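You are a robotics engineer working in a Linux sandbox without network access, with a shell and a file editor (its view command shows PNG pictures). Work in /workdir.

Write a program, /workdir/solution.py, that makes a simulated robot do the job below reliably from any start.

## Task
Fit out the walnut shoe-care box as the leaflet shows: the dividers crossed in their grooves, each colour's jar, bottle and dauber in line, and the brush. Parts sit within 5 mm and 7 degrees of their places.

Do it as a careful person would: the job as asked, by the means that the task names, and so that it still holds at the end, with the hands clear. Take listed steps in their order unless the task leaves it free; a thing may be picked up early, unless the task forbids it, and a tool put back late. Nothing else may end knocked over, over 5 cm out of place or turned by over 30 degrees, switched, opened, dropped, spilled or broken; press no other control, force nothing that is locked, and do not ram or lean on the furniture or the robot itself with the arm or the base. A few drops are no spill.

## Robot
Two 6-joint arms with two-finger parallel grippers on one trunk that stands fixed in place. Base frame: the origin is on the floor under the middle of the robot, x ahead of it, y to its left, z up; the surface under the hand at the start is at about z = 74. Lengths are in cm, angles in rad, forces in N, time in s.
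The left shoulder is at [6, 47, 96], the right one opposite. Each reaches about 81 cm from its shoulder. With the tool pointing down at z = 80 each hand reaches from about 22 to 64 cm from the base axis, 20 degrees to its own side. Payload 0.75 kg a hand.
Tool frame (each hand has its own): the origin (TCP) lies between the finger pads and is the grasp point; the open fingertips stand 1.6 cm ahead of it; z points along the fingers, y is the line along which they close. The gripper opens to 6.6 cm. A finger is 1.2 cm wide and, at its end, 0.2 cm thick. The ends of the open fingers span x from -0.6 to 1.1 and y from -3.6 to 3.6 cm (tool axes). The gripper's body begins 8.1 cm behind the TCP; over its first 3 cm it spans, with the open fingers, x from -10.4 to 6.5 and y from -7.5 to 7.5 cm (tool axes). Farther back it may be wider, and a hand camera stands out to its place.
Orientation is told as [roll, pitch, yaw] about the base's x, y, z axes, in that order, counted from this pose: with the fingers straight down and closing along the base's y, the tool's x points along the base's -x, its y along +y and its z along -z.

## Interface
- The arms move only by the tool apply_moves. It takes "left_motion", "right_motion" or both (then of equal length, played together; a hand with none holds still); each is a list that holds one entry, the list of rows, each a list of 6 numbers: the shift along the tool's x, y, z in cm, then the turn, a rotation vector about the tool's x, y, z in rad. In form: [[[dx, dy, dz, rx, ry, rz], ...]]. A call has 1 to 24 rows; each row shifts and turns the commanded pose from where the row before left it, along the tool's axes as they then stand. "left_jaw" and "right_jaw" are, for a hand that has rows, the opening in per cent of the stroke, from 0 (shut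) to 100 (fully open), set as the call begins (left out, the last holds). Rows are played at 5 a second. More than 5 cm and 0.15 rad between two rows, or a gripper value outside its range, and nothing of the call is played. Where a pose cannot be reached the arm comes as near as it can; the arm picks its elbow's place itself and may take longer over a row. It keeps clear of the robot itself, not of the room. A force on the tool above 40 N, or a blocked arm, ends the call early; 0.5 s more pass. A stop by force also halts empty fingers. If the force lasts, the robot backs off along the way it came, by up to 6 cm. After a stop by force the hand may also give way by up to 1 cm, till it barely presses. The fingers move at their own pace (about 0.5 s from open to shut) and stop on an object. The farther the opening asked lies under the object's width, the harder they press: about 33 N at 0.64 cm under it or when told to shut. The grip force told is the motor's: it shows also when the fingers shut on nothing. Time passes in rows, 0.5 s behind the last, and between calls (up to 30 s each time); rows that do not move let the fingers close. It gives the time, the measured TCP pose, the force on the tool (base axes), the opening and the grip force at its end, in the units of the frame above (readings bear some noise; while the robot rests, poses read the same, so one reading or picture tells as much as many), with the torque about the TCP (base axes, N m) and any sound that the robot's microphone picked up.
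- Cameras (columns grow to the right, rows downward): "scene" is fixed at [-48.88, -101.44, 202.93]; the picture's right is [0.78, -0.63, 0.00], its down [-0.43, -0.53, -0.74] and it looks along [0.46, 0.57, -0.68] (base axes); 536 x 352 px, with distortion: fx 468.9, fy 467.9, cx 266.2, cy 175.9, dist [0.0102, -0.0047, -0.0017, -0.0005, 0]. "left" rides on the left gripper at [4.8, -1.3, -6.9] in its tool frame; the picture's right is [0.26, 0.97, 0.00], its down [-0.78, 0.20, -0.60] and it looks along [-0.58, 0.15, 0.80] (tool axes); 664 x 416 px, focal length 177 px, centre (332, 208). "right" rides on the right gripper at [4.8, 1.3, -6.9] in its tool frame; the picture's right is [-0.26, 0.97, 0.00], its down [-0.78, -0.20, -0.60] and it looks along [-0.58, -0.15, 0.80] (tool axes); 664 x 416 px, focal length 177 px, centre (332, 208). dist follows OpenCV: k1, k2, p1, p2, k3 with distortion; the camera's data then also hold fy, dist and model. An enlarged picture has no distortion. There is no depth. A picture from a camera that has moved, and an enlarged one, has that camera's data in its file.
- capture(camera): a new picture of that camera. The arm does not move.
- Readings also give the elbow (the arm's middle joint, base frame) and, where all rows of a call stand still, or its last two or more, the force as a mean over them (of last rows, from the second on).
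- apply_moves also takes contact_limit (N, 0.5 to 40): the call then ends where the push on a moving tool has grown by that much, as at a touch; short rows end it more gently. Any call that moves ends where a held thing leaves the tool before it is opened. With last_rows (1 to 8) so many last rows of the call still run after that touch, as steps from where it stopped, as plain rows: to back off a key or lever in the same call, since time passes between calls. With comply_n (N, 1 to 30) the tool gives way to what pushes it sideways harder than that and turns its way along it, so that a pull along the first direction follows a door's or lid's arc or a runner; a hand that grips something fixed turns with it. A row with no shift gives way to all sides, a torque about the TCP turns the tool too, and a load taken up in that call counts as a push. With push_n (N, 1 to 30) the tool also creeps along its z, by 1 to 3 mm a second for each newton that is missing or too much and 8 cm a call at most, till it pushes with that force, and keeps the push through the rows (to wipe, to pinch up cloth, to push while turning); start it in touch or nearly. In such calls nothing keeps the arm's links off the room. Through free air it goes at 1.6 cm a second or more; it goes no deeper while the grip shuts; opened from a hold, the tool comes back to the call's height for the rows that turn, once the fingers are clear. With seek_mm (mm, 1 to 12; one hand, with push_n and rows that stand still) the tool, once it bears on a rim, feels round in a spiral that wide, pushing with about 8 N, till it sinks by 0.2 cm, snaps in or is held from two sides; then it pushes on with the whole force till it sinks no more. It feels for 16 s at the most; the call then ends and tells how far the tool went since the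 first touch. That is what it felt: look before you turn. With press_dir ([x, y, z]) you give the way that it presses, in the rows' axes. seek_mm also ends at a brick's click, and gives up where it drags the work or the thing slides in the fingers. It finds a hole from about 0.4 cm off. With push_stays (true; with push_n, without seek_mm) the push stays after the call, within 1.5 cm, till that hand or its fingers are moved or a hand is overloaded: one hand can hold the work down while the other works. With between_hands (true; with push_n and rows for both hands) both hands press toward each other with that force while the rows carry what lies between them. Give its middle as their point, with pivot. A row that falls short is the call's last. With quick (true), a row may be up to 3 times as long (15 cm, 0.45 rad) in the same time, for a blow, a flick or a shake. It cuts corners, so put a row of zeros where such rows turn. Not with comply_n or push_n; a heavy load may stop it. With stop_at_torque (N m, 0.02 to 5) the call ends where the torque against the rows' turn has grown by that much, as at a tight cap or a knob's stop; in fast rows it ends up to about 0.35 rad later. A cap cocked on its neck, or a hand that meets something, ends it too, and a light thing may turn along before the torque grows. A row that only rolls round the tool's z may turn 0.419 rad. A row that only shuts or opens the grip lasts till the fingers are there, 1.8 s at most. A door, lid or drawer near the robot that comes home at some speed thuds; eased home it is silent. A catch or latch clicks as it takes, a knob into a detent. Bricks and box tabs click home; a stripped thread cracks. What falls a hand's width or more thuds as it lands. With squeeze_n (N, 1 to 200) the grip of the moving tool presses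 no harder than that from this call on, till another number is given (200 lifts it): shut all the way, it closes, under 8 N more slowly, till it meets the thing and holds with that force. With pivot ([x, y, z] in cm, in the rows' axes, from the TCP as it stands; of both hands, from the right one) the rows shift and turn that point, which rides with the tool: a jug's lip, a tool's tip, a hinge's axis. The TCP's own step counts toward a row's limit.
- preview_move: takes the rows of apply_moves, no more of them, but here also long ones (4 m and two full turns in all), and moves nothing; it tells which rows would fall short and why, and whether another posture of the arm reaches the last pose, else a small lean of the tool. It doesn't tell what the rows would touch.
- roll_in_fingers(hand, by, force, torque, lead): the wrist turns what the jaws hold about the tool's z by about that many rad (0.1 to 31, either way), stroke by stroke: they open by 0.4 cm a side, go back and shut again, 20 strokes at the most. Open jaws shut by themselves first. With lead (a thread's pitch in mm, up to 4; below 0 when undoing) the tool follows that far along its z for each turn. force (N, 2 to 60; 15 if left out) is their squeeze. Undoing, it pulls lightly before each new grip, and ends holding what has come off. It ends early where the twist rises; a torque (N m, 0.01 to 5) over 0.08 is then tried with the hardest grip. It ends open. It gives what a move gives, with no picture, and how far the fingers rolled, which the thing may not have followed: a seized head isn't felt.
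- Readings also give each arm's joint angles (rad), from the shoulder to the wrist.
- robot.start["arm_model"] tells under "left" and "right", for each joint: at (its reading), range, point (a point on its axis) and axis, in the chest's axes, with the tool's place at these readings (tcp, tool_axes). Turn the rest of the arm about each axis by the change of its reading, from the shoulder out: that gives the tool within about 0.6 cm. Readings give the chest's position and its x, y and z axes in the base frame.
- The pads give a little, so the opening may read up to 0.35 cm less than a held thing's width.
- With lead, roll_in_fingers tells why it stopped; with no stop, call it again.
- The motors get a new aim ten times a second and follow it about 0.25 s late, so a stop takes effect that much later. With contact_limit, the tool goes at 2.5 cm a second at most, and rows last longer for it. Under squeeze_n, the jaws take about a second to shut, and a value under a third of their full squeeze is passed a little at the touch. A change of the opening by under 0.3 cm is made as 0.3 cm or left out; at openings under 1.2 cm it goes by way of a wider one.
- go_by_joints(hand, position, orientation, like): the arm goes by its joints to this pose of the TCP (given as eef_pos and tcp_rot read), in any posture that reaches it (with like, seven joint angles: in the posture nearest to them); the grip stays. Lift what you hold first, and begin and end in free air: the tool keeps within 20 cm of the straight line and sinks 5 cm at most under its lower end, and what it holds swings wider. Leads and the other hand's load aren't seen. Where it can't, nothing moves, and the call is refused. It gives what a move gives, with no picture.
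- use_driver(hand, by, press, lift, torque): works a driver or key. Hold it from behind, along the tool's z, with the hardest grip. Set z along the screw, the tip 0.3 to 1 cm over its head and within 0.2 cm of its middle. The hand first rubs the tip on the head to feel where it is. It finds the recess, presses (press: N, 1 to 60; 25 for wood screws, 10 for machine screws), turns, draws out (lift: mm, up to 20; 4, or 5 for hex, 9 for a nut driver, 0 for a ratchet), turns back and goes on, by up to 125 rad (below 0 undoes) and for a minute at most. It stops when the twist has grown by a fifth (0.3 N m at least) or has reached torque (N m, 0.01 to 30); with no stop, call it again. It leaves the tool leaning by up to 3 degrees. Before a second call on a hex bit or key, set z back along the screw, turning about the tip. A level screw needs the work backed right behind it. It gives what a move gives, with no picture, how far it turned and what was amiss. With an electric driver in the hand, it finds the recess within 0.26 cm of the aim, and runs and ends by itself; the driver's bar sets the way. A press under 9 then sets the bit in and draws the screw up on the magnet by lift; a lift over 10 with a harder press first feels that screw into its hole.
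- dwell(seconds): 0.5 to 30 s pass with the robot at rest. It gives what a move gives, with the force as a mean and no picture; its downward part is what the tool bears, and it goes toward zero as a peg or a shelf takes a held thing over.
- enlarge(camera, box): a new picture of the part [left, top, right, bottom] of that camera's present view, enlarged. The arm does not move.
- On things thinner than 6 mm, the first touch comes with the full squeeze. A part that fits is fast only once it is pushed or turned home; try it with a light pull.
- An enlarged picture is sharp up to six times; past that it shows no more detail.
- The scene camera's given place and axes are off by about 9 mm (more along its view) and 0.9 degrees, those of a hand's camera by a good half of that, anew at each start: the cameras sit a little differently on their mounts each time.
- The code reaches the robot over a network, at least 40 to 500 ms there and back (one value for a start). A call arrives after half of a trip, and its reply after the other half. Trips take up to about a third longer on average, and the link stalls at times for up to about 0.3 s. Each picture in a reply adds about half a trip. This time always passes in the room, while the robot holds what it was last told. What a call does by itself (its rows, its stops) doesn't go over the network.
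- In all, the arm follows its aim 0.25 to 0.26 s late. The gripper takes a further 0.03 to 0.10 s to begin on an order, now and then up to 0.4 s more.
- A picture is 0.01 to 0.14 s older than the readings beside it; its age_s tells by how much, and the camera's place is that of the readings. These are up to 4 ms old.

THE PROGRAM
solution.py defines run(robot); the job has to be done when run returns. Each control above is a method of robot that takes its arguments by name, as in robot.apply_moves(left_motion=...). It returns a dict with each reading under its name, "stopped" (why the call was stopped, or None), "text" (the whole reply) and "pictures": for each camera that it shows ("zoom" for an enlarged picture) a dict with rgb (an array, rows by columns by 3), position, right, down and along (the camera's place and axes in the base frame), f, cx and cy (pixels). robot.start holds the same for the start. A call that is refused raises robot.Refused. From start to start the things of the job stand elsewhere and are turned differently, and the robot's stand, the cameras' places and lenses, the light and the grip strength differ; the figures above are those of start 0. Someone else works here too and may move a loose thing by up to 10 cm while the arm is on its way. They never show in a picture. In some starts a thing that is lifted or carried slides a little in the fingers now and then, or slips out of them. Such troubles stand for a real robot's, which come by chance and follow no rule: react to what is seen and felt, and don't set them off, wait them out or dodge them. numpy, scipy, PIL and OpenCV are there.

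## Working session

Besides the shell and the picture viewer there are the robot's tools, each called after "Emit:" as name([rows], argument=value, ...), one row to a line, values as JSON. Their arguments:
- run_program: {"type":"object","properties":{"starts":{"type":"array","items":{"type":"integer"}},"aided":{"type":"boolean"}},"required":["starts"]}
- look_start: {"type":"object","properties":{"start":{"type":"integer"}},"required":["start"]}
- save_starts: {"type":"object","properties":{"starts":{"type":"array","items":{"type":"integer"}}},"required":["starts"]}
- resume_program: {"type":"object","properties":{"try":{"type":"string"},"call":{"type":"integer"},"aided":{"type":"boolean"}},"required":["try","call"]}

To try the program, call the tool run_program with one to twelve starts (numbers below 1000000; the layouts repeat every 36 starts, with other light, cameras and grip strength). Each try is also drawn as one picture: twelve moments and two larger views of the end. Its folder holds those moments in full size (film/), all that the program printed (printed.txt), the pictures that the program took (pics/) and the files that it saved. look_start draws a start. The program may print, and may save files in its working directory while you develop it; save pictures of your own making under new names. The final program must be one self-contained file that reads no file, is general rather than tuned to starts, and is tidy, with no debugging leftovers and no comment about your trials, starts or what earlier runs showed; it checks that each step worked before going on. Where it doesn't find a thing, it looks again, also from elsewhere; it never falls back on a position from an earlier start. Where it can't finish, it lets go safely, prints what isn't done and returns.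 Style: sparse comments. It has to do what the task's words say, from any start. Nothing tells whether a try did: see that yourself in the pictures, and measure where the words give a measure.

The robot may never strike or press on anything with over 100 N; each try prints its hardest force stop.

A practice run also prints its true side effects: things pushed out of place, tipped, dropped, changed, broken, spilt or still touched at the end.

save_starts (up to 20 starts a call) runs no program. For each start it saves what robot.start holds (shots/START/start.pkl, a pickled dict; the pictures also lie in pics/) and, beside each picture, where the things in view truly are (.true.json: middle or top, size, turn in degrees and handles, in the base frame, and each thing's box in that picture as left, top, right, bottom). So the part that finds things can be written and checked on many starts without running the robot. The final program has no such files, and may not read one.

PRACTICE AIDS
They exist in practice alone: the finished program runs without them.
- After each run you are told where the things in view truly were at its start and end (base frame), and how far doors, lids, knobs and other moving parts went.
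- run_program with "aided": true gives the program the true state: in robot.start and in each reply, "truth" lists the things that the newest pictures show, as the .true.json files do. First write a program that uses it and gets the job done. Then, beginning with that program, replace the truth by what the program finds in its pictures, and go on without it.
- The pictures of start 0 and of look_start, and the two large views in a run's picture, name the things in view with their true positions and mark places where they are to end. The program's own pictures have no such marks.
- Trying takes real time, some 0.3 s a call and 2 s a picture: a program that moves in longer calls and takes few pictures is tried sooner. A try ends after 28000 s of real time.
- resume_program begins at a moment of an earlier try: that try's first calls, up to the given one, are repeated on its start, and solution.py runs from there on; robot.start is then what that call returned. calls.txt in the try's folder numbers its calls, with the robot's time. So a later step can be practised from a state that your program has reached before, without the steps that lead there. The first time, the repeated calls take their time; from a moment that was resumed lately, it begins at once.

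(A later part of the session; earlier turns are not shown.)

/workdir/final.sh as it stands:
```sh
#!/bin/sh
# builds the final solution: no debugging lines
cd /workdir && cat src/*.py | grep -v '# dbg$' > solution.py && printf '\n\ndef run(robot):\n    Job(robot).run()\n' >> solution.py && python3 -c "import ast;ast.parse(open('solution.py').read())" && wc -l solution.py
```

```bash
cd /workdir && ./final.sh && python3 dev/lint.py; cp solution.py final_049.py; grep -n "#" solution.py | cut -c1-170; sed -n 1,380p solution.py
```

```text
2061 solution.py
defined once only: []
attrs never read: set()
longest line 147
18:# ---------------------------------------------------------------- geometry
110:# ---------------------------------------------------------------- shapes
234:# The box's frame: x towards the rail with the holes, y away from the brush bay, z from the table.
329:# The fingers' middle lies beside the TCP by PAD along the tool's x; their ends are TIP ahead of it.
370:# ---------------------------------------------------------------- pictures and fitting
373:# Shades of each material beside a table of the colour above, the first two as lit from the top, and the leeway of their hue.
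606:# ---------------------------------------------------------------- arms
612:DECK = np.array([14.0, 82.0])  # x and z of the front edge of the robot's own body
692:        self.error = np.zeros(12)  # joint offsets, the fingers' shift, the camera's turn
693:        self.band = np.array([1.4, 23, 5, 1.5, 4, 2]) / 1000  # half of what each joint's friction swallows
871:# ---------------------------------------------------------------- what is where
1191:# ---------------------------------------------------------------- the bench as the pictures show it
1205:        self.searches, self.vain = SEARCHES, []  # where it was reached for in vain
1219:        self.first = []  # the survey's pictures
1525:# ---------------------------------------------------------------- planning
1527:LIFT, STAGE = 4.4, 9.0  # how far a part is raised after a pick, and from how far a hand comes to take one over
1730:# ---------------------------------------------------------------- the job
"""Fits out the shoe-care box: dividers, jars, bottles, daubers, brush. Lengths in cm."""
import collections
import functools
import itertools
import math

import cv2
import numpy as np
from scipy.spatial.transform import Rotation

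TABLE = 74.0
UP = np.array([0.0, 0.0, 1.0])
DOWN_TOOL = np.diag([-1.0, 1.0, -1.0])
HANDS = ("left", "right")
RNG = np.random.default_rng(0)


# ---------------------------------------------------------------- geometry

def unit(v):
    v = np.asarray(v, float)
    return v / np.maximum(np.linalg.norm(v, axis=-1, keepdims=True), 1e-12)


def turn(w):
    return Rotation.from_rotvec(w).as_matrix()


def turn_of(R):
    return Rotation.from_matrix(R).as_rotvec()


def pose(p=(0, 0, 0), R=None):
    T = np.eye(4)
    T[:3, 3] = p
    if R is not None:
        T[:3, :3] = R
    return T


def planar(x, y, z, yaw):
    return pose((x, y, z), turn([0, 0, yaw]))


def inv(T):
    out = np.zeros_like(T)
    Rt = np.swapaxes(T[..., :3, :3], -1, -2)
    out[..., :3, :3] = Rt
    out[..., :3, 3] = -(Rt @ T[..., :3, 3:])[..., 0]
    out[..., 3, 3] = 1
    return out


def carry(T, X):
    return np.asarray(X, float) @ np.swapaxes(T[..., :3, :3], -1, -2) + (T[..., None, :3, 3] if T.ndim > 2 else T[:3, 3])


def shifted(T, d):
    out = T.copy()
    out[..., :3, 3] += d
    return out


def backed(T, d):
    return T @ pose((0, 0, -d))


def about(point, w, shift=(0, 0, 0)):
    R = turn(w)
    return pose(np.asarray(point) - R @ point + shift, R)


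def gap(A, B):
    """Shift and turn, in base axes, that lead from pose A to pose B."""
    return np.r_[B[:3, 3] - A[:3, 3], turn_of(B[:3, :3] @ A[:3, :3].T)]


def between(A, B, t):
    d = gap(A, B) * t
    return pose(A[:3, 3] + d[:3], turn(d[3:]) @ A[:3, :3])


def heading(v):
    return math.atan2(v[1], v[0])


def tool_pose(p, azimuth, lean=0.0, roll=0.0):
    return pose(p, turn([0, 0, azimuth]) @ turn([0, -lean, 0]) @ DOWN_TOOL @ turn([0, 0, roll]))


class Freedom:
    """Small motions about a centre that a pose is unsure by: shift and turn, one standard deviation a column."""

    def __init__(self, centre, basis):
        self.centre, self.basis = np.asarray(centre, float), basis

    def motion(self, a):
        d = self.basis @ a
        return about(self.centre, d[3:], d[:3])

    def flow(self, X):
        return np.cross(self.basis[3:].T[None], (X - self.centre)[:, None]) + self.basis[:3].T[None]


def loose(centre, shifts, turns, axes=np.eye(3)):
    sizes = np.r_[np.broadcast_to(shifts, 3), np.broadcast_to(turns, 3)]
    return Freedom(centre, (np.kron(np.eye(2), axes) * sizes)[:, sizes > 0])


# ---------------------------------------------------------------- shapes

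COLOURS = ("black", "brown", "red", "blue")
MATERIALS = ("walnut", "felt", "pine", "beech", "white", "finger") + COLOURS + tuple(c + " labelled" for c in COLOURS)


class Shape:
    """Sampled edges for the fitting, and blocks and cylinders for hiding and for clearance."""

    def __init__(self):
        self.rows, self.cones = [], []
        self.blocks, self.cylinders = [], []
        self.table = None

    def bounds(self):
        solids = self.blocks + [((-r, -r, z0), (r, r, z1)) for r, z0, z1 in self.cylinders]
        return np.array([np.min(solids, (0, 1)), np.max(solids, (0, 1))])

    def centre(self):
        return self.bounds.mean(0)

    def extent(self):
        return self.bounds[1] - self.centre

    def edge(self, P, Q, na, nb, material, step=0.35, concave=False):
        P, Q, na, nb = np.array(P, float), np.array(Q, float), unit(na), unit(nb)
        n = max(1, round(np.linalg.norm(Q - P) / step))
        sign = 1 if concave else -1
        sa, sb = sign * unit(nb - na * (na @ nb)), sign * unit(na - nb * (na @ nb))
        for t in (np.arange(n) + 0.5) / n:
            self.rows.append(np.r_[P + t * (Q - P), na, nb, sa, sb, MATERIALS.index(material)])

    def rim(self, outline, level, normal, material, axes=np.eye(3), step=0.35):
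        """Edges between a flat face and its walls; the solid lies left of the outline."""
        for P, Q in zip(outline, outline[1:] + outline[:1]):
            out = np.array([Q[1] - P[1], P[0] - Q[0], 0])
            self.edge(axes @ (*P, level), axes @ (*Q, level), axes @ (0, 0, normal), axes @ out, material, step)

    def corners(self, outline, lo, hi, material, axes=np.eye(3), step=0.35):
        for O, P, Q in zip(outline[-1:] + outline[:-1], outline, outline[1:] + outline[:1]):
            na, nb = np.array([P[1] - O[1], O[0] - P[0], 0]), np.array([Q[1] - P[1], P[0] - Q[0], 0])
            if np.cross(na, nb)[2] > 0:
                self.edge(axes @ (*P, lo), axes @ (*P, hi), axes @ na, axes @ nb, material, step)

    def lathe(self, profile, materials):
        """A turned body from (radius, height) points, listed from the foot to the top."""
        flat = [unit([z1 - z0, r0 - r1]) for (r0, z0), (r1, z1) in zip(profile, profile[1:])]
        for i, material in enumerate(materials):
            (r0, z0), (r1, z1) = profile[i:i + 2]
            if material is None:
                continue
            if abs(z1 - z0) > 0.25:
                self.cones.append((r0, z0, r1, z1, MATERIALS.index(material)))
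            if i and flat[i - 1][0] * flat[i][1] - flat[i - 1][1] * flat[i][0] > 0.1:
                for a in np.linspace(0, 2 * np.pi, int(12 + 14 * r0), endpoint=False):
                    e = np.array([math.cos(a), math.sin(a), 0])
                    na, nb = (e * n[0] + UP * n[1] for n in flat[i - 1:i + 1])
                    self.edge(e * r0 + UP * z0, e * r0 + UP * z0, na, nb, material)

    def edges(self, eye, up):
        """Points, tangents, inward directions and materials of the edges that show from the eye."""
        if self.table is None:
            self.table = np.array(self.rows)
        X, na, nb, sa, sb = (self.table[:, i:i + 3] for i in range(0, 15, 3))
        sight = unit(eye - X)
        fa, fb = (na * sight).sum(1) > 0.02, (nb * sight).sum(1) > 0.02
        lit = (na - nb) @ up
        use_a = fa & (~fb | (lit > 0.55))
        use_b = fb & (~fa | (lit < -0.55))
        keep = use_a | use_b
        inward = np.where(use_a[:, None], sa, sb)
        parts = [np.c_[X, unit(np.cross(na, nb)), inward, self.table[:, 15]][keep]]
        reach, facing = max(math.hypot(eye[0], eye[1]), 1e-6), heading(eye)
        for r0, z0, r1, z1, material in self.cones:
            slope = (r1 - r0) / (z1 - z0)
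            cos = (r0 + slope * (eye[2] - z0)) / reach
            if abs(cos) >= 1:
                continue
            n = max(2, round((z1 - z0) / 0.25))
            z = z0 + (z1 - z0) * (np.arange(n) + 0.5) / n
            for a in (facing + math.acos(cos), facing - math.acos(cos)):
                e = np.array([math.cos(a), math.sin(a), 0])
                rest = np.tile(np.r_[unit(e * slope + UP), -e, material], (n, 1))
                parts.append(np.c_[np.outer(r0 + slope * (z - z0), e) + np.outer(z, UP), rest])
        E = np.concatenate(parts)
        return E[~self.hides(E[:, :3], eye, -0.03)]

    def hides(self, X, eye, grow=0.0):
        d = eye - X
        d = np.where(np.abs(d) < 1e-9, 1e-9, d)
        hidden = np.zeros(len(X), bool)
        for lo, hi in self.blocks:
            t0, t1 = (np.subtract(lo, grow) - X) / d, (np.add(hi, grow) - X) / d
            near, far = np.minimum(t0, t1).max(1), np.maximum(t0, t1).min(1)
            hidden |= (near < far) & (far > 0) & (near < 1)
        for r, z0, z1 in self.cylinders:
            a, b = (d[:, :2] ** 2).sum(1), (d[:, :2] * X[:, :2]).sum(1)
            root = np.sqrt(np.maximum(b * b - a * ((X[:, :2] ** 2).sum(1) - (r + grow) ** 2), 0))
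            t0, t1 = (z0 - grow - X[:, 2]) / d[:, 2], (z1 + grow - X[:, 2]) / d[:, 2]
            near = np.maximum((-b - root) / a, np.minimum(t0, t1))
            far = np.minimum((-b + root) / a, np.maximum(t0, t1))
            hidden |= (near < far) & (far > 0) & (near < 1)
        return hidden

    def distance(self, X):
        best = np.full(X.shape[:-1], 99.0)
        for lo, hi in self.blocks:
            d = np.maximum(np.subtract(lo, X), X - hi)
            best = np.minimum(best, np.linalg.norm(np.maximum(d, 0), axis=-1) + np.minimum(d.max(-1), 0))
        if self.cylinders:
            radius = np.hypot(X[..., 0], X[..., 1])
            for r, z0, z1 in self.cylinders:
                a, b = radius - r, np.maximum(z0 - X[..., 2], X[..., 2] - z1)
                best = np.minimum(best, np.hypot(np.maximum(a, 0), np.maximum(b, 0)) + np.minimum(np.maximum(a, b), 0))
        return best


def rectangle(x0, x1, y0, y1):
    return [(x0, y0), (x1, y0), (x1, y1), (x0, y1)]


# The box's frame: x towards the rail with the holes, y away from the brush bay, z from the table.
RIM, FLOOR = 4.4, 1.0
COLUMNS = (11.45, 5.65, -0.15, -5.95)
GROOVES = (8.55, 2.75, -3.05)
CROSS = (-1.1, 2.75)
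JAR_ROW, BOTTLE_ROW, HOLE_ROW, BAY = -4.0, 1.8, 6.2, -11.85


def box_shape():
    s = Shape()
    outer, bay = rectangle(-7.6, 7.6, -15.05, 15.05), rectangle(-7.0, 7.0, -14.25, -9.45)
    g, x = 0.36, CROSS[0]
    well = [(-6.6, -8.55), (x - g, -8.55), (x - g, -8.95), (x + g, -8.95), (x + g, -8.55), (4.4, -8.55)]
    for y in GROOVES[::-1]:
        well += [(4.4, y - g), (4.8, y - g), (4.8, y + g), (4.4, y + g)]
    well += [(4.4, 14.05), (x + g, 14.05), (x + g, 14.45), (x - g, 14.45), (x - g, 14.05), (-6.6, 14.05)]
    for y in GROOVES:
        well += [(-6.6, y + g), (-7.0, y + g), (-7.0, y - g), (-6.6, y - g)]
    holes = [[(HOLE_ROW + 0.66 * math.cos(a), y - 0.66 * math.sin(a)) for a in np.arange(16) * np.pi / 8] for y in COLUMNS]
    for outline in [outer, well[::-1], bay[::-1]] + holes:
        s.rim(outline, RIM, 1, "walnut", step=0.3)
    s.corners(outer, 1.0, RIM, "walnut")
    for outline in (rectangle(-6.6, 4.4, -8.55, 14.05), rectangle(-7.0, 4.4, -14.25, -9.45)):
        for P, Q in zip(outline, outline[1:] + outline[:1]):
            s.edge((*P, 1.06), (*Q, 1.06), UP, (P[1] - Q[1], Q[0] - P[0], 0), "felt", 0.4, concave=True)
    s.blocks = [((-7.6, -15.05, 0), (7.6, 15.05, FLOOR)), ((-7.6, -15.05, 0), (7.6, -14.25, RIM)),
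                ((-7.6, -15.05, 0), (-7.0, 15.05, RIM)), ((7.0, -15.05, 0), (7.6, 15.05, RIM)),
                ((-7.0, 14.45, 0), (7.0, 15.05, RIM)), ((-7.0, -9.45, 0), (7.0, -8.95, RIM)),
                ((4.8, -9.0, 0), (7.0, 14.5, RIM))]
    for y in COLUMNS:
        s.blocks += [((-7.0, y - 2.54, 0), (-6.6, y + 2.54, RIM)), ((4.4, y - 2.54, 0), (4.8, y + 2.54, RIM))]
    for x in (JAR_ROW, BOTTLE_ROW):
        s.blocks += [((x - 2.54, 14.05, 0), (x + 2.54, 14.45, RIM)), ((x - 2.54, -8.95, 0), (x + 2.54, -8.55, RIM))]
    return s


def divider_shape(long):
    s = Shape()
    half = 11.65 if long else 5.85
    outline = [(-half, 0)]
    if not long:
        outline += [(-0.36, 0), (-0.36, 1.75), (0.36, 1.75), (0.36, 0)]
    outline += [(half, 0), (half, 3.4)]
    if long:
        for x in (5.8, 0, -5.8):
            outline += [(x + 0.36, 3.4), (x + 0.36, 1.65), (x - 0.36, 1.65), (x - 0.36, 3.4)]
    outline += [(-half, 3.4)]
    axes = np.array([[1.0, 0, 0], [0, 0, -1], [0, 1, 0]])
    s.rim(outline, 0.3, 1, "pine", axes, 0.25)
    s.rim(outline, -0.3, -1, "pine", axes, 0.25)
    s.corners(outline, -0.3, 0.3, "pine", axes, 0.1)
    if long:
        s.blocks = [((-half, -0.3, 0), (half, 0.3, 1.65))]
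        s.blocks += [((a, -0.3, 0), (b, 0.3, 3.4)) for a, b in ((-half, -6.16), (-5.44, -0.36), (0.36, 5.44), (6.16, half))]
    else:
        s.blocks = [((-half, -0.3, 1.75), (half, 0.3, 3.4)), ((-half, -0.3, 0), (-0.36, 0.3, 3.4)), ((0.36, -0.3, 0), (half, 0.3, 3.4))]
    return s


def jar_shape(colour):
    s = Shape()
    s.lathe([(0, 0), (2.1, 0), (2.3, 0.25), (2.3, 3.35), (2.05, 3.7), (2.05, 5.3), (0, 5.3)],
            [colour + " labelled"] * 3 + [colour] * 3)
    s.cylinders = [(2.28, 0.2, 3.35), (2.04, 0, 5.3)]
    return s


def bottle_shape(colour):
    s = Shape()
    s.lathe([(0, 0), (2.05, 0), (2.25, 0.25), (2.25, 5.0), (1.75, 5.85), (1.15, 6.35), (1.15, 8.4), (0, 8.4)],
            [colour + " labelled"] * 3 + [colour] * 2 + ["white"] * 2)
    s.cylinders = [(2.23, 0.2, 5.0), (1.73, 0, 5.85), (1.14, 0, 8.4)]
    return s


def dauber_shape(colour):
    s = Shape()
    s.lathe([(0, 0), (0.55, 0), (0.55, 7.3), (0.62, 8.1), (1.08, 8.9), (1.08, 9.7), (0.7, 10.4), (0, 10.4)],
            [colour, colour, None, colour, colour, colour, colour])
    s.cylinders = [(0.54, 0, 10.4), (1.06, 8.9, 9.7), (0.69, 8.3, 10.4)]
    return s


def brush_shape():
    s = Shape()
    outline = [(cx + 1.4 * math.cos(a), cy + 1.4 * math.sin(a))
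               for k, (cx, cy) in enumerate(((5.0, 0.55), (-5.0, 0.55), (-5.0, -0.55), (5.0, -0.55)))
               for a in (k + np.arange(4) / 3) * np.pi / 2]
    s.rim(outline, 4.9, 1, "beech")
    s.rim(outline, 3.1, -1, "beech")
    s.corners(outline, 3.1, 4.9, "beech")
    s.blocks = [((-5.0, -1.94, 3.1), (5.0, 1.94, 4.9)), ((-6.38, -0.55, 3.1), (6.38, 0.55, 4.9)), ((-5.9, -1.5, 0), (5.9, 1.5, 4.9))]
    return s


# The fingers' middle lies beside the TCP by PAD along the tool's x; their ends are TIP ahead of it.
PAD, TIP = 0.25, 1.6


def finger_shape(side, opening):
    s = Shape()
    ring = [[np.array([PAD + x, side * (opening / 2 + y), TIP - d]) for x, y in
             ((0.5 + 0.227 * d, 0.02 + 0.088 * d), (0.5 + 0.227 * d, 0.1 + 0.389 * d),
              (-0.5 - 0.326 * d, 0.1 + 0.389 * d), (-0.5 - 0.326 * d, 0.02 + 0.088 * d))] for d in (0, 3)]
    normals = [unit(side * np.cross(ring[1][i] - ring[0][i], ring[0][(i + 1) % 4] - ring[0][i])) for i in range(4)]
    for i in range(4):
        s.edge(ring[0][i], ring[1][i], normals[i - 1], normals[i], "finger", 0.15)
        s.edge(ring[0][i], ring[0][(i + 1) % 4], normals[i], UP, "finger", 0.06)
    return s


def finger_hull(side, opening):
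    points = [(PAD + sx * w, side * (opening / 2 + y), z) for sx in (-1, 1)
              for w, ys, z in ((0.6, (-0.07, 0.2), TIP + 0.08), (2.3, (0.3, 2.75), -3.5), (2.5, (0.3, 3.3), -5.0)) for y in ys]
    return np.array(points + [(1.0, side * (opening / 2 + 9), -6.0), (-3.0, side * (opening / 2 + 0.3), -8.0)])


def gripper_shape():
    s = Shape()
    s.blocks = [((-10.4, -7.5, -28), (6.8, 7.5, -6)), ((-2.3, -5, -6), (2.6, 5, -2)), ((-1.4, -2.8, -2), (1.7, 2.8, TIP))]
    return s


def gripper_balls(side, opening):
    """Rows of x, y, z and radius in the tool's frame."""
    balls = [(4.9, -1.3 * side, -7.9, 1.9), (3.5, -1.0 * side, -10.0, 1.6), (-5, 0, -10.8, 2.8), (-8, 0, -10.8, 2.8),
             (0, 0, -9.6, 2.6), (0, 0, -14, 4), (0, 0, -19, 4), (-5, 0, -15, 3)]
    for sign in (1, -1):
        balls += [(0, sign * (opening / 2 + 2.6), -6, 2.3), (0, sign * 5.2, -9.6, 2.6)]
        for d in (0.05, 0.8, 1.7, 2.8, 4.0, 5.2):
            r = 0.05 + 0.15 * d
            for x in np.linspace(r - 0.5 - 0.326 * d, 0.5 + 0.227 * d - r, 2 if d < 1 else 3):
                balls.append((PAD + x, sign * (opening / 2 + 0.06 + 0.239 * d), TIP - d, r))
    return np.array(balls)


# ---------------------------------------------------------------- pictures and fitting

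TABLE_COLOUR = np.array([135.0, 145.0, 152.0])
# Shades of each material beside a table of the colour above, the first two as lit from the top, and the leeway of their hue.
SHADES = {
    "walnut": ([(116, 94, 85), (90, 72, 64), (60, 46, 38), (37, 29, 21), (27, 20, 12)], 0.075),
    "felt": ([(45, 71, 56), (36, 58, 45), (24, 42, 31)], 0.08),
    "pine": ([(235, 219, 185), (195, 177, 143), (132, 113, 85), (100, 82, 57), (78, 61, 39)], 0.055),
    "beech": ([(217, 175, 117), (184, 145, 94), (129, 98, 60), (85, 62, 36)], 0.055),
    "red": ([(157, 64, 72), (142, 47, 55), (110, 35, 40), (78, 20, 22), (80, 38, 33), (58, 28, 30)], 0.1),
    "brown": ([(154, 107, 81), (140, 89, 57), (112, 70, 42), (78, 48, 26), (55, 40, 30)], 0.07),
```

Emit:
run_program(starts=[3100,3101,3102,3103,3104,3105,3106,3107,3108,3109,3110,3111], aided=false)

```text
start 3100: the program ran to its end; ended at 1062 s after 487 calls; force stops 0; side effects: none; picture: runs/049_start3100/film.png
truly, at the start (base frame, cm): walnut shoe-care box middle [44.2, -5.4, 76.2], turned -90.0 degrees; long divider middle [26.7, -4.9, 76.5], turned -97.0 degrees; short divider middle [28.0, -23.7, 76.5], turned -3.0 degrees; short divider middle [27.8, -27.8, 76.5], turned -3.0 degrees; short divider middle [27.6, -32.0, 76.5], turned -3.0 degrees; black polish jar middle [56.7, 4.5, 76.6], turned 119.0 degrees; black tint bottle middle [47.4, 23.8, 78.2], turned 92.0 degrees; black dauber middle [53.3, -26.9, 79.8], turned -88.0 degrees; brown polish jar middle [25.6, 18.1, 76.6], turned -12.0 degrees; brown tint bottle middle [47.2, 14.7, 78.2], turned -76.0 degrees; brown dauber middle [44.9, -27.3, 79.8], turned -88.0 degrees; red polish jar middle [55.0, 15.4, 76.6], turned -33.0 degrees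; red tint bottle middle [30.2, 30.4, 78.2], turned -2.0 degrees; red dauber middle [40.7, -27.4, 79.8], turned -88.0 degrees; blue polish jar middle [36.6, 16.2, 76.6], turned -62.0 degrees; blue tint bottle middle [56.2, 24.4, 78.2], turned -21.0 degrees
truly, at the end (base frame, cm): walnut shoe-care box middle [44.2, -5.5, 76.2], turned -90.0 degrees; long divider middle [43.1, -2.7, 76.7], turned -90.0 degrees; short divider middle [43.1, -8.5, 76.7], turned 0.0 degrees; short divider middle [43.1, -2.7, 76.7], turned -180.0 degrees; short divider middle [43.1, 3.0, 76.7], turned -180.0 degrees; black polish jar middle [40.2, 5.7, 77.6], turned 60.0 degrees; black tint bottle middle [45.8, 6.0, 79.2], turned 78.0 degrees; black dauber middle [50.4, 6.1, 80.2], turned -147.0 degrees; brown polish jar middle [40.1, 0.0, 77.6], turned 63.0 degrees; brown tint bottle middle [46.0, 0.1, 79.2], turned -60.0 degrees; brown dauber middle [50.4, 0.2, 80.2], turned 51.0 degrees; red polish jar middle [40.5, -5.9, 77.6], turned -123.0 degrees; red tint bottle middle [46.2, -5.9, 79.2], turned 91.0 degrees; red dauber middle [50.3, -5.5, 80.2], turned -103.0 degrees; blue polish jar middle [40.4, -11.5, 77.6], turned 44.0 degrees; blue tint bottle middle [46.2, -11.6, 79.2], turned 25.0 degrees
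The box is fitted out.

start 3101: the program ran to its end; ended at 996 s after 514 calls; force stops 0; side effects: none; picture: runs/049_start3101/film.png
truly, at the start (base frame, cm): walnut shoe-care box middle [48.3, -8.7, 76.2], turned 96.0 degrees; long divider middle [26.7, -7.3, 76.5], turned -89.0 degrees; short divider middle [29.5, -30.2, 76.5], turned -13.0 degrees; short divider middle [28.5, -34.2, 76.5], turned -13.0 degrees; short divider middle [27.6, -38.3, 76.5], turned -13.0 degrees; black polish jar middle [38.7, 15.4, 76.6], turned -133.0 degrees; black tint bottle middle [39.6, 23.9, 78.2], turned 46.0 degrees; black dauber middle [55.6, -40.0, 79.8], turned -92.0 degrees; brown polish jar middle [34.5, 5.8, 76.6], turned -83.0 degrees; brown tint bottle middle [47.5, 25.9, 78.2], turned -108.0 degrees; brown dauber middle [47.2, -39.8, 79.8], turned -92.0 degrees; red polish jar middle [58.6, 11.7, 76.6], turned -100.0 degrees; red tint bottle middle [56.7, 29.4, 78.2], turned 78.0 degrees; red dauber middle [43.0, -39.7, 79.8], turned -92.0 degrees; blue polish jar middle [58.4, 21.9, 76.6], turned 171.0 degrees; blue tint bottle middle [26.5, 25.6, 78.2], turned 40.0 degrees
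truly, at the end (base frame, cm): walnut shoe-care box middle [48.4, -8.7, 76.2], turned 96.0 degrees; long divider middle [49.7, -11.3, 76.7], turned -84.0 degrees; short divider middle [50.3, -17.1, 76.7], turned 6.0 degrees; short divider middle [49.8, -11.2, 76.7], turned -174.0 degrees; short divider middle [49.2, -5.5, 76.7], turned -174.0 degrees; black polish jar middle [53.6, -19.7, 77.6], turned 113.0 degrees; black tint bottle middle [47.8, -20.1, 79.2], turned -9.0 degrees; black dauber middle [43.4, -20.7, 80.2], turned -71.0 degrees; brown polish jar middle [53.1, -13.7, 77.6], turned -92.0 degrees; brown tint bottle middle [47.4, -14.5, 79.2], turned 123.0 degrees; brown dauber middle [42.8, -15.0, 80.2], turned -71.0 degrees; red polish jar middle [52.1, -7.9, 77.6], turned -169.0 degrees; red tint bottle middle [46.7, -8.6, 79.2], turned -36.0 degrees; red dauber middle [42.1, -9.1, 80.2], turned -56.0 degrees; blue polish jar middle [51.8, -2.5, 77.6], turned 116.0 degrees; blue tint bottle middle [46.0, -3.0, 79.2], turned -60.0 degrees
The box is fitted out.

start 3102: the program ran to its end; ended at 1232 s after 609 calls; force stops 0; side effects: none; picture: runs/049_start3102/film.png
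truly, at the start (base frame, cm): walnut shoe-care box middle [52.4, 1.2, 76.2], turned -89.0 degrees; long divider middle [36.6, -0.2, 76.5], turned -105.0 degrees; short divider middle [39.0, -18.4, 76.5], turned -5.0 degrees; short divider middle [38.7, -22.6, 76.5], turned -5.0 degrees; short divider middle [38.3, -26.8, 76.5], turned -5.0 degrees; black polish jar middle [55.9, 23.3, 76.6], turned -120.0 degrees; black tint bottle middle [45.4, 34.1, 78.2], turned -127.0 degrees; black dauber middle [63.0, -28.8, 79.8], turned -100.0 degrees; brown polish jar middle [35.2, 25.6, 76.6], turned -97.0 degrees; brown tint bottle middle [67.1, 11.8, 78.2], turned -172.0 degrees; brown dauber middle [54.8, -27.3, 79.8], turned -100.0 degrees; red polish jar middle [65.1, 34.8, 76.6], turned 49.0 degrees; red tint bottle middle [64.0, 22.9, 78.2], turned -175.0 degrees; red dauber middle [50.6, -26.6, 79.8], turned -100.0 degrees; blue polish jar middle [47.3, 23.3, 76.6], turned -53.0 degrees; blue tint bottle middle [67.6, -7.9, 78.2], turned -101.0 degrees
truly, at the end (base frame, cm): walnut shoe-care box middle [52.2, 1.3, 76.2], turned -89.0 degrees; long divider middle [51.0, 4.0, 76.7], turned -89.0 degrees; short divider middle [50.9, 9.8, 76.7], turned 1.0 degrees; short divider middle [51.1, -1.8, 76.7], turned 2.0 degrees; short divider middle [51.0, 4.0, 76.7], turned 1.0 degrees; black polish jar middle [48.1, 12.6, 77.6], turned -133.0 degrees; black tint bottle middle [53.7, 12.9, 79.2], turned -110.0 degrees; black dauber middle [58.0, 12.8, 80.2], turned 145.0 degrees; brown polish jar middle [48.1, 7.0, 77.6], turned -35.0 degrees; brown tint bottle middle [54.1, 6.7, 79.2], turned 145.0 degrees; brown dauber middle [58.2, 7.0, 80.2], turned -10.0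 degrees; red polish jar middle [48.4, 1.0, 77.6], turned 36.0 degrees; red tint bottle middle [54.3, 1.2, 79.2], turned -173.0 degrees; red dauber middle [58.3, 1.3, 80.2], turned 36.0 degrees; blue polish jar middle [48.5, -4.9, 77.6], turned 24.0 degrees; blue tint bottle middle [54.2, -4.5, 79.2], turned -55.0 degrees
The box is fitted out.

start 3103: the program ran to its end; ended at 890 s after 465 calls; force stops 0; side effects: none; picture: runs/049_start3103/film.png
truly, at the start (base frame, cm): walnut shoe-care box middle [49.5, -2.4, 76.2], turned -87.0 degrees; long divider middle [33.4, -6.3, 76.5], turned -102.0 degrees; short divider middle [38.9, -23.7, 76.5], turned -21.0 degrees; short divider middle [37.4, -27.7, 76.5], turned -21.0 degrees; short divider middle [35.9, -31.6, 76.5], turned -21.0 degrees; black polish jar middle [52.4, 20.3, 76.6], turned -84.0 degrees; black tint bottle middle [41.1, 30.1, 78.2], turned 111.0 degrees; black dauber middle [61.1, -35.0, 79.8], turned -88.0 degrees; brown polish jar middle [30.8, 13.5, 76.6], turned -79.0 degrees; brown tint bottle middle [51.5, 30.2, 78.2], turned 159.0 degrees; brown dauber middle [52.7, -35.3, 79.8], turned -88.0 degrees; red polish jar middle [62.9, -5.3, 76.6], turned 168.0 degrees; red tint bottle middle [62.6, 20.5, 78.2], turned 61.0 degrees; red dauber middle [48.5, -35.5, 79.8], turned -88.0 degrees; blue polish jar middle [44.8, 18.3, 76.6], turned -48.0 degrees; blue tint bottle middle [32.1, 25.1, 78.2], turned 96.0 degrees
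truly, at the end (base frame, cm): walnut shoe-care box middle [49.4, -2.4, 76.2], turned -87.0 degrees; long divider middle [48.2, 0.3, 76.7], turned -87.0 degrees; short divider middle [48.5, -5.5, 76.7], turned 3.0 degrees; short divider middle [48.2, 0.3, 76.7], turned 3.0 degrees; short divider middle [47.9, 6.1, 76.7], turned 3.0 degrees; black polish jar middle [45.1, 8.8, 77.6], turned -96.0 degrees; black tint bottle middle [50.6, 9.3, 79.2], turned 53.0 degrees; black dauber middle [55.1, 9.3, 80.2], turned -145.0 degrees; brown polish jar middle [45.4, 2.8, 77.6], turned -122.0 degrees; brown tint bottle middle [51.1, 3.3, 79.2], turned 101.0 degrees; brown dauber middle [55.4, 3.5, 80.2], turned 35.0 degrees; red polish jar middle [45.6, -2.9, 77.6], turned -114.0 degrees; red tint bottle middle [51.2, -2.6, 79.2], turned 19.0 degrees; red dauber middle [55.6, -2.1, 80.2], turned 50.0 degrees; blue polish jar middle [45.7, -8.6, 77.6], turned 157.0 degrees; blue tint bottle middle [51.6, -8.4, 79.2], turned -52.0 degrees
The box is fitted out.

start 3104: the program ran to its end; ended at 1237 s after 592 calls; force stops 0; side effects: none; picture: runs/049_start3104/film.png
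truly, at the start (base frame, cm): walnut shoe-care box middle [48.4, 1.7, 76.2], turned -109.0 degrees; long divider middle [30.1, -2.1, 76.5], turned -73.0 degrees; short divider middle [32.9, -19.2, 76.5], turned 3.0 degrees; short divider middle [33.1, -23.4, 76.5], turned 3.0 degrees; short divider middle [33.3, -27.6, 76.5], turned 3.0 degrees; black polish jar middle [45.5, 26.1, 76.6], turned 83.0 degrees; black tint bottle middle [37.6, 32.4, 78.2], turned 92.0 degrees; black dauber middle [58.3, -26.5, 79.8], turned -80.0 degrees; brown polish jar middle [25.2, 18.3, 76.6], turned -113.0 degrees; brown tint bottle middle [67.9, 29.0, 78.2], turned -145.0 degrees; brown dauber middle [50.0, -28.0, 79.8], turned -80.0 degrees; red polish jar middle [56.9, 23.1, 76.6], turned -7.0 degrees; red tint bottle middle [37.7, 24.5, 78.2], turned -75.0 degrees; red dauber middle [45.8, -28.7, 79.8], turned -80.0 degrees; blue polish jar middle [26.2, 38.8, 76.6], turned 63.0 degrees; blue tint bottle middle [46.1, 35.5, 78.2], turned -168.0 degrees
truly, at the end (base frame, cm): walnut shoe-care box middle [48.4, 1.9, 76.2], turned -109.0 degrees; long divider middle [48.2, 4.8, 76.7], turned -109.0 degrees; short divider middle [46.4, -0.7, 76.7], turned 162.0 degrees; short divider middle [50.1, 10.3, 76.7], turned 161.0 degrees; short divider middle [48.2, 4.8, 76.7], turned 162.0 degrees; black polish jar middle [48.2, 14.0, 77.6], turned 62.0 degrees; black tint bottle middle [53.6, 12.1, 79.2], turned 28.0 degrees; black dauber middle [58.0, 10.7, 80.2], turned -9.0 degrees; brown polish jar middle [46.4, 8.4, 77.6], turned -178.0 degrees; brown tint bottle middle [52.0, 6.6, 79.2], turned -149.0 degrees; brown dauber middle [56.2, 5.3, 80.2], turned 20.0 degrees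; red polish jar middle [44.6, 3.0, 77.6], turned -26.0 degrees; red tint bottle middle [49.9, 1.2, 79.2], turned 35.0 degrees; red dauber middle [54.2, -0.2, 80.2], turned -174.0 degrees; blue polish jar middle [42.9, -2.8, 77.6], turned -107.0 degrees; blue tint bottle middle [48.4, -4.5, 79.2], turned 53.0 degrees
The box is fitted out.

start 3105: the program ran to its end; ended at 1017 s after 473 calls; force stops 0; side effects: none; picture: runs/049_start3105/film.png
truly, at the start (base frame, cm): walnut shoe-care box middle [40.5, -13.6, 76.2], turned -90.0 degrees; long divider middle [27.3, -15.9, 76.5], turned -88.0 degrees; short divider middle [31.2, -33.6, 76.5], turned -2.0 degrees; short divider middle [31.1, -37.8, 76.5], turned -2.0 degrees; short divider middle [31.0, -42.0, 76.5], turned -2.0 degrees; black polish jar middle [51.5, 11.8, 76.6], turned -26.0 degrees; black tint bottle middle [30.9, 9.4, 78.2], turned -177.0 degrees; black dauber middle [53.2, -40.8, 79.8], turned -86.0 degrees; brown polish jar middle [43.9, 8.9, 76.6], turned 167.0 degrees; brown tint bottle middle [55.2, 4.4, 78.2], turned 80.0 degrees; brown dauber middle [44.9, -41.4, 79.8], turned -86.0 degrees; red polish jar middle [62.5, 20.5, 76.6], turned -49.0 degrees; red tint bottle middle [25.1, 20.9, 78.2], turned 14.0 degrees; red dauber middle [40.7, -41.7, 79.8], turned -86.0 degrees; blue polish jar middle [55.0, -3.9, 76.6], turned -162.0 degrees; blue tint bottle middle [39.4, 17.7, 78.2], turned 36.0 degrees
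truly, at the end (base frame, cm): walnut shoe-care box middle [40.5, -13.6, 76.2], turned -90.0 degrees; long divider middle [39.4, -10.8, 76.7], turned -90.0 degrees; short divider middle [39.4, -16.6, 76.7], turned 0.0 degrees; short divider middle [39.4, -10.9, 76.7], turned 0.0 degrees; short divider middle [39.4, -5.0, 76.7], turned 0.0 degrees; black polish jar middle [36.5, -2.1, 77.6], turned -40.0 degrees; black tint bottle middle [42.4, -2.1, 79.2], turned 154.0 degrees; black dauber middle [46.7, -2.1, 80.2], turned -40.0 degrees; brown polish jar middle [36.7, -8.1, 77.6], turned -163.0 degrees; brown tint bottle middle [42.5, -8.0, 79.2], turned 80.0 degrees; brown dauber middle [46.7, -7.9, 80.2], turned -55.0 degrees; red polish jar middle [36.7, -14.0, 77.6], turned -123.0 degrees; red tint bottle middle [42.4, -13.9, 79.2], turned 134.0 degrees; red dauber middle [46.7, -13.7, 80.2], turned -55.0 degrees; blue polish jar middle [36.7, -19.4, 77.6], turned -101.0 degrees; blue tint bottle middle [42.4, -19.6, 79.2], turned -114.0 degrees
The box is fitted out.

start 3106: the program ran to its end; ended at 981 s after 525 calls; force stops 0; side effects: none; picture: runs/049_start3106/film.png
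truly, at the start (base frame, cm): walnut shoe-care box middle [52.7, -11.5, 76.2], turned -90.0 degrees; long divider middle [39.1, -15.8, 76.5], turned -82.0 degrees; short divider middle [39.2, -33.8, 76.5], turned 16.0 degrees; short divider middle [40.4, -37.9, 76.5], turned 16.0 degrees; short divider middle [41.6, -41.9, 76.5], turned 16.0 degrees; black polish jar middle [66.1, -20.2, 76.6], turned 80.0 degrees; black tint bottle middle [44.9, 14.5, 78.2], turned -58.0 degrees; black dauber middle [65.8, -44.2, 79.8], turned -90.0 degrees; brown polish jar middle [36.6, 9.8, 76.6], turned 14.0 degrees; brown tint bottle middle [64.8, 2.0, 78.2], turned 97.0 degrees; brown dauber middle [57.4, -44.3, 79.8], turned -90.0 degrees; red polish jar middle [67.4, -12.4, 76.6], turned -92.0 degrees; red tint bottle middle [37.8, 27.4, 78.2], turned 169.0 degrees; red dauber middle [53.2, -44.3, 79.8], turned -90.0 degrees; blue polish jar middle [71.3, 20.4, 76.6], turned -64.0 degrees; blue tint bottle middle [53.2, 13.6, 78.2], turned 41.0 degrees
truly, at the end (base frame, cm): walnut shoe-care box middle [52.7, -11.5, 76.2], turned -90.0 degrees; long divider middle [51.6, -8.7, 76.7], turned -90.0 degrees; short divider middle [51.6, -8.8, 76.7], turned 0.0 degrees; short divider middle [51.7, -2.9, 76.7], turned 180.0 degrees; short divider middle [51.6, -14.6, 76.7], turned 0.0 degrees; black polish jar middle [48.8, 0.0, 77.6], turned 139.0 degrees; black tint bottle middle [54.6, -0.1, 79.2], turned 32.0 degrees; black dauber middle [59.1, 0.0, 80.2], turned -135.0 degrees; brown polish jar middle [48.9, -5.6, 77.6], turned -1.0 degrees; brown tint bottle middle [54.8, -5.8, 79.2], turned 112.0 degrees; brown dauber middle [58.9, -5.9, 80.2], turned 45.0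 degrees; red polish jar middle [48.8, -11.4, 77.6], turned -3.0 degrees; red tint bottle middle [54.5, -11.5, 79.2], turned 109.0 degrees; red dauber middle [58.9, -11.6, 80.2], turned -31.0 degrees; blue polish jar middle [48.7, -17.3, 77.6], turned 162.0 degrees; blue tint bottle middle [54.6, -17.1, 79.2], turned 71.0 degrees
The box is fitted out.

start 3107: the program ran to its end; ended at 1095 s after 556 calls; force stops 0; side effects: none; picture: runs/049_start3107/film.png
truly, at the start (base frame, cm): walnut shoe-care box middle [47.1, 5.4, 76.2], turned -92.0 degrees; long divider middle [31.2, 3.3, 76.5], turned -98.0 degrees; short divider middle [35.6, -16.8, 76.5], turned 2.0 degrees; short divider middle [35.7, -21.0, 76.5], turned 2.0 degrees; short divider middle [35.8, -25.2, 76.5], turned 2.0 degrees; black polish jar middle [59.4, 32.0, 76.6], turned -62.0 degrees; black tint bottle middle [35.1, 35.9, 78.2], turned 72.0 degrees; black dauber middle [59.6, -23.4, 79.8], turned -94.0 degrees; brown polish jar middle [32.5, 47.0, 76.6], turned -132.0 degrees; brown tint bottle middle [59.7, 42.6, 78.2], turned 159.0 degrees; brown dauber middle [51.2, -22.8, 79.8], turned -94.0 degrees; red polish jar middle [62.6, 1.1, 76.6], turned -69.0 degrees; red tint bottle middle [31.5, 27.0, 78.2], turned -136.0 degrees; red dauber middle [47.0, -22.5, 79.8], turned -94.0 degrees; blue polish jar middle [49.9, 27.8, 76.6], turned -75.0 degrees; blue tint bottle middle [48.4, 38.2, 78.2], turned 134.0 degrees
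truly, at the end (base frame, cm): walnut shoe-care box middle [47.1, 5.4, 76.2], turned -92.0 degrees; long divider middle [46.1, 8.1, 76.7], turned -92.0 degrees; short divider middle [45.8, 2.4, 76.7], turned 178.0 degrees; short divider middle [46.1, 8.2, 76.7], turned 178.0 degrees; short divider middle [46.3, 14.0, 76.7], turned 178.0 degrees; black polish jar middle [43.6, 17.0, 77.6], turned -80.0 degrees; black tint bottle middle [49.3, 16.8, 79.2], turned 54.0 degrees; black dauber middle [53.8, 16.5, 80.2], turned 9.0 degrees; brown polish jar middle [43.4, 11.1, 77.6], turned -179.0 degrees; brown tint bottle middle [49.1, 10.9, 79.2], turned 112.0 degrees; brown dauber middle [53.6, 10.8, 80.2], turned -37.0 degrees; red polish jar middle [43.1, 5.4, 77.6], turned -13.0 degrees; red tint bottle middle [48.9, 5.2, 79.2], turned 147.0 degrees; red dauber middle [53.3, 4.9, 80.2], turned 176.0 degrees; blue polish jar middle [43.1, -0.7, 77.6], turned -137.0 degrees; blue tint bottle middle [48.6, -0.8, 79.2], turned 41.0 degrees
The box is fitted out.

start 3108: the program ran to its end; ended at 976 s after 532 calls; force stops 0; side effects: none; picture: runs/049_start3108/film.png
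truly, at the start (base frame, cm): walnut shoe-care box middle [42.9, -3.7, 76.2], turned -86.0 degrees; long divider middle [27.1, -4.4, 76.5], turned -105.0 degrees; short divider middle [35.8, -26.6, 76.5], turned -35.0 degrees; short divider middle [33.4, -30.0, 76.5], turned -35.0 degrees; short divider middle [30.9, -33.5, 76.5], turned -35.0 degrees; black polish jar middle [44.0, 22.6, 76.6], turned -99.0 degrees; black tint bottle middle [34.0, 29.9, 78.2], turned 93.0 degrees; black dauber middle [59.0, -31.4, 79.8], turned -81.0 degrees; brown polish jar middle [26.1, 13.6, 76.6], turned 104.0 degrees; brown tint bottle middle [58.9, 30.1, 78.2], turned 69.0 degrees; brown dauber middle [50.7, -32.8, 79.8], turned -81.0 degrees; red polish jar middle [57.6, 11.8, 76.6], turned 143.0 degrees; red tint bottle middle [25.7, 29.0, 78.2], turned -122.0 degrees; red dauber middle [46.5, -33.4, 79.8], turned -81.0 degrees; blue polish jar middle [33.8, 19.4, 76.6], turned -76.0 degrees; blue tint bottle middle [51.3, 25.6, 78.2], turned -78.0 degrees
truly, at the end (base frame, cm): walnut shoe-care box middle [43.0, -3.8, 76.2], turned -86.0 degrees; long divider middle [41.7, -1.1, 76.7], turned -86.0 degrees; short divider middle [42.1, -6.9, 76.7], turned 4.0 degrees; short divider middle [41.7, -1.1, 76.7], turned 4.0 degrees; short divider middle [41.3, 4.6, 76.7], turned -176.0 degrees; black polish jar middle [38.3, 7.2, 77.6], turned -125.0 degrees; black tint bottle middle [44.0, 7.9, 79.2], turned 127.0 degrees; black dauber middle [48.4, 8.1, 80.2], turned -106.0 degrees; brown polish jar middle [38.7, 1.5, 77.6], turned 62.0 degrees; brown tint bottle middle [44.6, 1.9, 79.2], turned 28.0 degrees; brown dauber middle [48.8, 2.2, 80.2], turned 43.0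 degrees; red polish jar middle [39.1, -4.4, 77.6], turned 117.0 degrees; red tint bottle middle [44.9, -3.8, 79.2], turned -28.0 degrees; red dauber middle [49.1, -3.5, 80.2], turned 1.0 degrees; blue polish jar middle [39.6, -10.1, 77.6], turned 163.0 degrees; blue tint bottle middle [45.4, -9.8, 79.2], turned -14.0 degrees
The box is fitted out.

start 3109: the program ran to its end; ended at 1121 s after 604 calls; force stops 0; side effects: none; picture: runs/049_start3109/film.png
truly, at the start (base frame, cm): walnut shoe-care box middle [46.2, 9.8, 76.2], turned -91.0 degrees; long divider middle [31.0, 10.3, 76.5], turned -86.0 degrees; short divider middle [36.8, -16.6, 76.5], turned -10.0 degrees; short divider middle [36.1, -20.7, 76.5], turned -10.0 degrees; short divider middle [35.3, -24.9, 76.5], turned -10.0 degrees; black polish jar middle [64.8, 17.7, 76.6], turned -153.0 degrees; black tint bottle middle [40.9, 39.5, 78.2], turned 76.0 degrees; black dauber middle [59.2, -25.1, 79.8], turned -94.0 degrees; brown polish jar middle [30.5, 27.6, 76.6], turned -85.0 degrees; brown tint bottle middle [61.5, 47.1, 78.2], turned 114.0 degrees; brown dauber middle [50.8, -24.4, 79.8], turned -94.0 degrees; red polish jar middle [61.7, 9.6, 76.6], turned -57.0 degrees; red tint bottle middle [30.8, 35.5, 78.2], turned 53.0 degrees; red dauber middle [46.6, -24.1, 79.8], turned -94.0 degrees; blue polish jar middle [63.6, 25.5, 76.6], turned 66.0 degrees; blue tint bottle middle [49.5, 33.5, 78.2], turned -115.0 degrees
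truly, at the end (base frame, cm): walnut shoe-care box middle [46.2, 9.8, 76.2], turned -91.0 degrees; long divider middle [45.2, 12.6, 76.7], turned -91.0 degrees; short divider middle [45.2, 12.6, 76.7], turned 179.0 degrees; short divider middle [45.3, 18.5, 76.7], turned 179.0 degrees; short divider middle [45.0, 6.8, 76.7], turned 179.0 degrees; black polish jar middle [42.6, 21.4, 77.6], turned -79.0 degrees; black tint bottle middle [48.2, 21.3, 79.2], turned 60.0 degrees; black dauber middle [52.8, 21.1, 80.2], turned -96.0 degrees; brown polish jar middle [42.6, 15.4, 77.6], turned -86.0 degrees; brown tint bottle middle [48.3, 15.4, 79.2], turned 83.0 degrees; brown dauber middle [52.6, 15.3, 80.2], turned -5.0 degrees; red polish jar middle [42.3, 9.8, 77.6], turned 17.0 degrees; red tint bottle middle [48.1, 9.5, 79.2], turned -23.0 degrees; red dauber middle [52.5, 9.6, 80.2], turned 40.0 degrees; blue polish jar middle [42.4, 3.9, 77.6], turned 6.0 degrees; blue tint bottle middle [48.1, 3.8, 79.2], turned -176.0 degrees
The box is fitted out.

start 3110: the program ran to its end; ended at 1031 s after 514 calls; force stops 0; side effects: none; picture: runs/049_start3110/film.png
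truly, at the start (base frame, cm): walnut shoe-care box middle [42.2, -8.4, 76.2], turned 91.0 degrees; long divider middle [28.7, -5.6, 76.5], turned -88.0 degrees; short divider middle [28.6, -29.7, 76.5], turned 5.0 degrees; short divider middle [29.0, -33.9, 76.5], turned 5.0 degrees; short divider middle [29.3, -38.1, 76.5], turned 5.0 degrees; black polish jar middle [47.3, 11.7, 76.6], turned -103.0 degrees; black tint bottle middle [45.8, 20.2, 78.2], turned -97.0 degrees; black dauber middle [59.5, -40.1, 79.8], turned -98.0 degrees; brown polish jar middle [27.0, 10.8, 76.6], turned -174.0 degrees; brown tint bottle middle [53.4, 20.5, 78.2], turned -31.0 degrees; brown dauber middle [51.2, -39.0, 79.8], turned -98.0 degrees; red polish jar middle [56.1, -17.5, 76.6], turned 23.0 degrees; red tint bottle middle [27.0, 22.7, 78.2], turned 155.0 degrees; red dauber middle [47.0, -38.4, 79.8], turned -98.0 degrees; blue polish jar middle [34.9, 15.1, 76.6], turned -52.0 degrees; blue tint bottle middle [54.7, 5.1, 78.2], turned 70.0 degrees
truly, at the end (base frame, cm): walnut shoe-care box middle [42.2, -8.4, 76.2], turned 91.0 degrees; long divider middle [43.4, -11.1, 76.7], turned -88.0 degrees; short divider middle [43.6, -16.9, 76.7], turned 1.0 degrees; short divider middle [43.4, -11.1, 76.7], turned 1.0 degrees; short divider middle [43.3, -5.3, 76.7], turned 2.0 degrees; black polish jar middle [46.7, -19.4, 77.6], turned 124.0 degrees; black tint bottle middle [40.8, -20.0, 79.2], turned -142.0 degrees; black dauber middle [36.3, -19.9, 80.2], turned -67.0 degrees; brown polish jar middle [46.5, -13.8, 77.6], turned 143.0 degrees; brown tint bottle middle [40.6, -14.2, 79.2], turned 15.0 degrees; brown dauber middle [36.1, -14.1, 80.2], turned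 -52.0 degrees; red polish jar middle [46.3, -8.0, 77.6], turned 39.0 degrees; red tint bottle middle [40.6, -8.4, 79.2], turned 21.0 degrees; red dauber middle [36.0, -8.4, 80.2], turned -67.0 degrees; blue polish jar middle [46.0, -2.3, 77.6], turned 9.0 degrees; blue tint bottle middle [40.5, -2.7, 79.2], turned 41.0 degrees
The box is fitted out.

start 3111: the program ran to its end; ended at 1184 s after 587 calls; force stops 0; side effects: none; picture: runs/049_start3111/film.png
truly, at the start (base frame, cm): walnut shoe-care box middle [53.9, 7.0, 76.2], turned -89.0 degrees; long divider middle [37.4, 9.1, 76.5], turned -70.0 degrees; short divider middle [39.3, -12.8, 76.5], turned -6.0 degrees; short divider middle [38.9, -17.0, 76.5], turned -6.0 degrees; short divider middle [38.4, -21.2, 76.5], turned -6.0 degrees; black polish jar middle [55.3, 38.2, 76.6], turned 174.0 degrees; black tint bottle middle [69.9, 13.9, 78.2], turned -153.0 degrees; black dauber middle [69.3, -23.6, 79.8], turned -85.0 degrees; brown polish jar middle [46.8, 37.4, 76.6], turned -24.0 degrees; brown tint bottle middle [37.8, 46.6, 78.2], turned -4.0 degrees; brown dauber middle [61.0, -24.4, 79.8], turned -85.0 degrees; red polish jar middle [72.9, 39.4, 76.6], turned -104.0 degrees; red tint bottle middle [34.5, 35.1, 78.2], turned 119.0 degrees; red dauber middle [56.8, -24.8, 79.8], turned -85.0 degrees; blue polish jar middle [45.1, 27.9, 76.6], turned 74.0 degrees; blue tint bottle middle [63.6, 29.0, 78.2], turned 147.0 degrees
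truly, at the end (base frame, cm): walnut shoe-care box middle [53.8, 6.9, 76.2], turned -89.0 degrees; long divider middle [52.7, 9.6, 76.7], turned -89.0 degrees; short divider middle [52.7, 9.7, 76.7], turned -179.0 degrees; short divider middle [52.6, 15.4, 76.7], turned -179.0 degrees; short divider middle [52.8, 3.9, 76.7], turned -179.0 degrees; black polish jar middle [49.8, 18.2, 77.6], turned 159.0 degrees; black tint bottle middle [55.6, 18.4, 79.2], turned -93.0 degrees; black dauber middle [59.9, 18.4, 80.2], turned 37.0 degrees; brown polish jar middle [49.8, 12.5, 77.6], turned -54.0 degrees; brown tint bottle middle [55.6, 12.6, 79.2], turned 41.0 degrees; brown dauber middle [60.0, 12.6, 80.2], turned -98.0 degrees; red polish jar middle [50.1, 6.6, 77.6], turned -179.0 degrees; red tint bottle middle [55.6, 6.8, 79.2], turned -166.0 degrees; red dauber middle [60.1, 6.9, 80.2], turned 20.0 degrees; blue polish jar middle [50.0, 0.9, 77.6], turned 0.0 degrees; blue tint bottle middle [55.9, 1.0, 79.2], turned 88.0 degrees
The box is fitted out.
```

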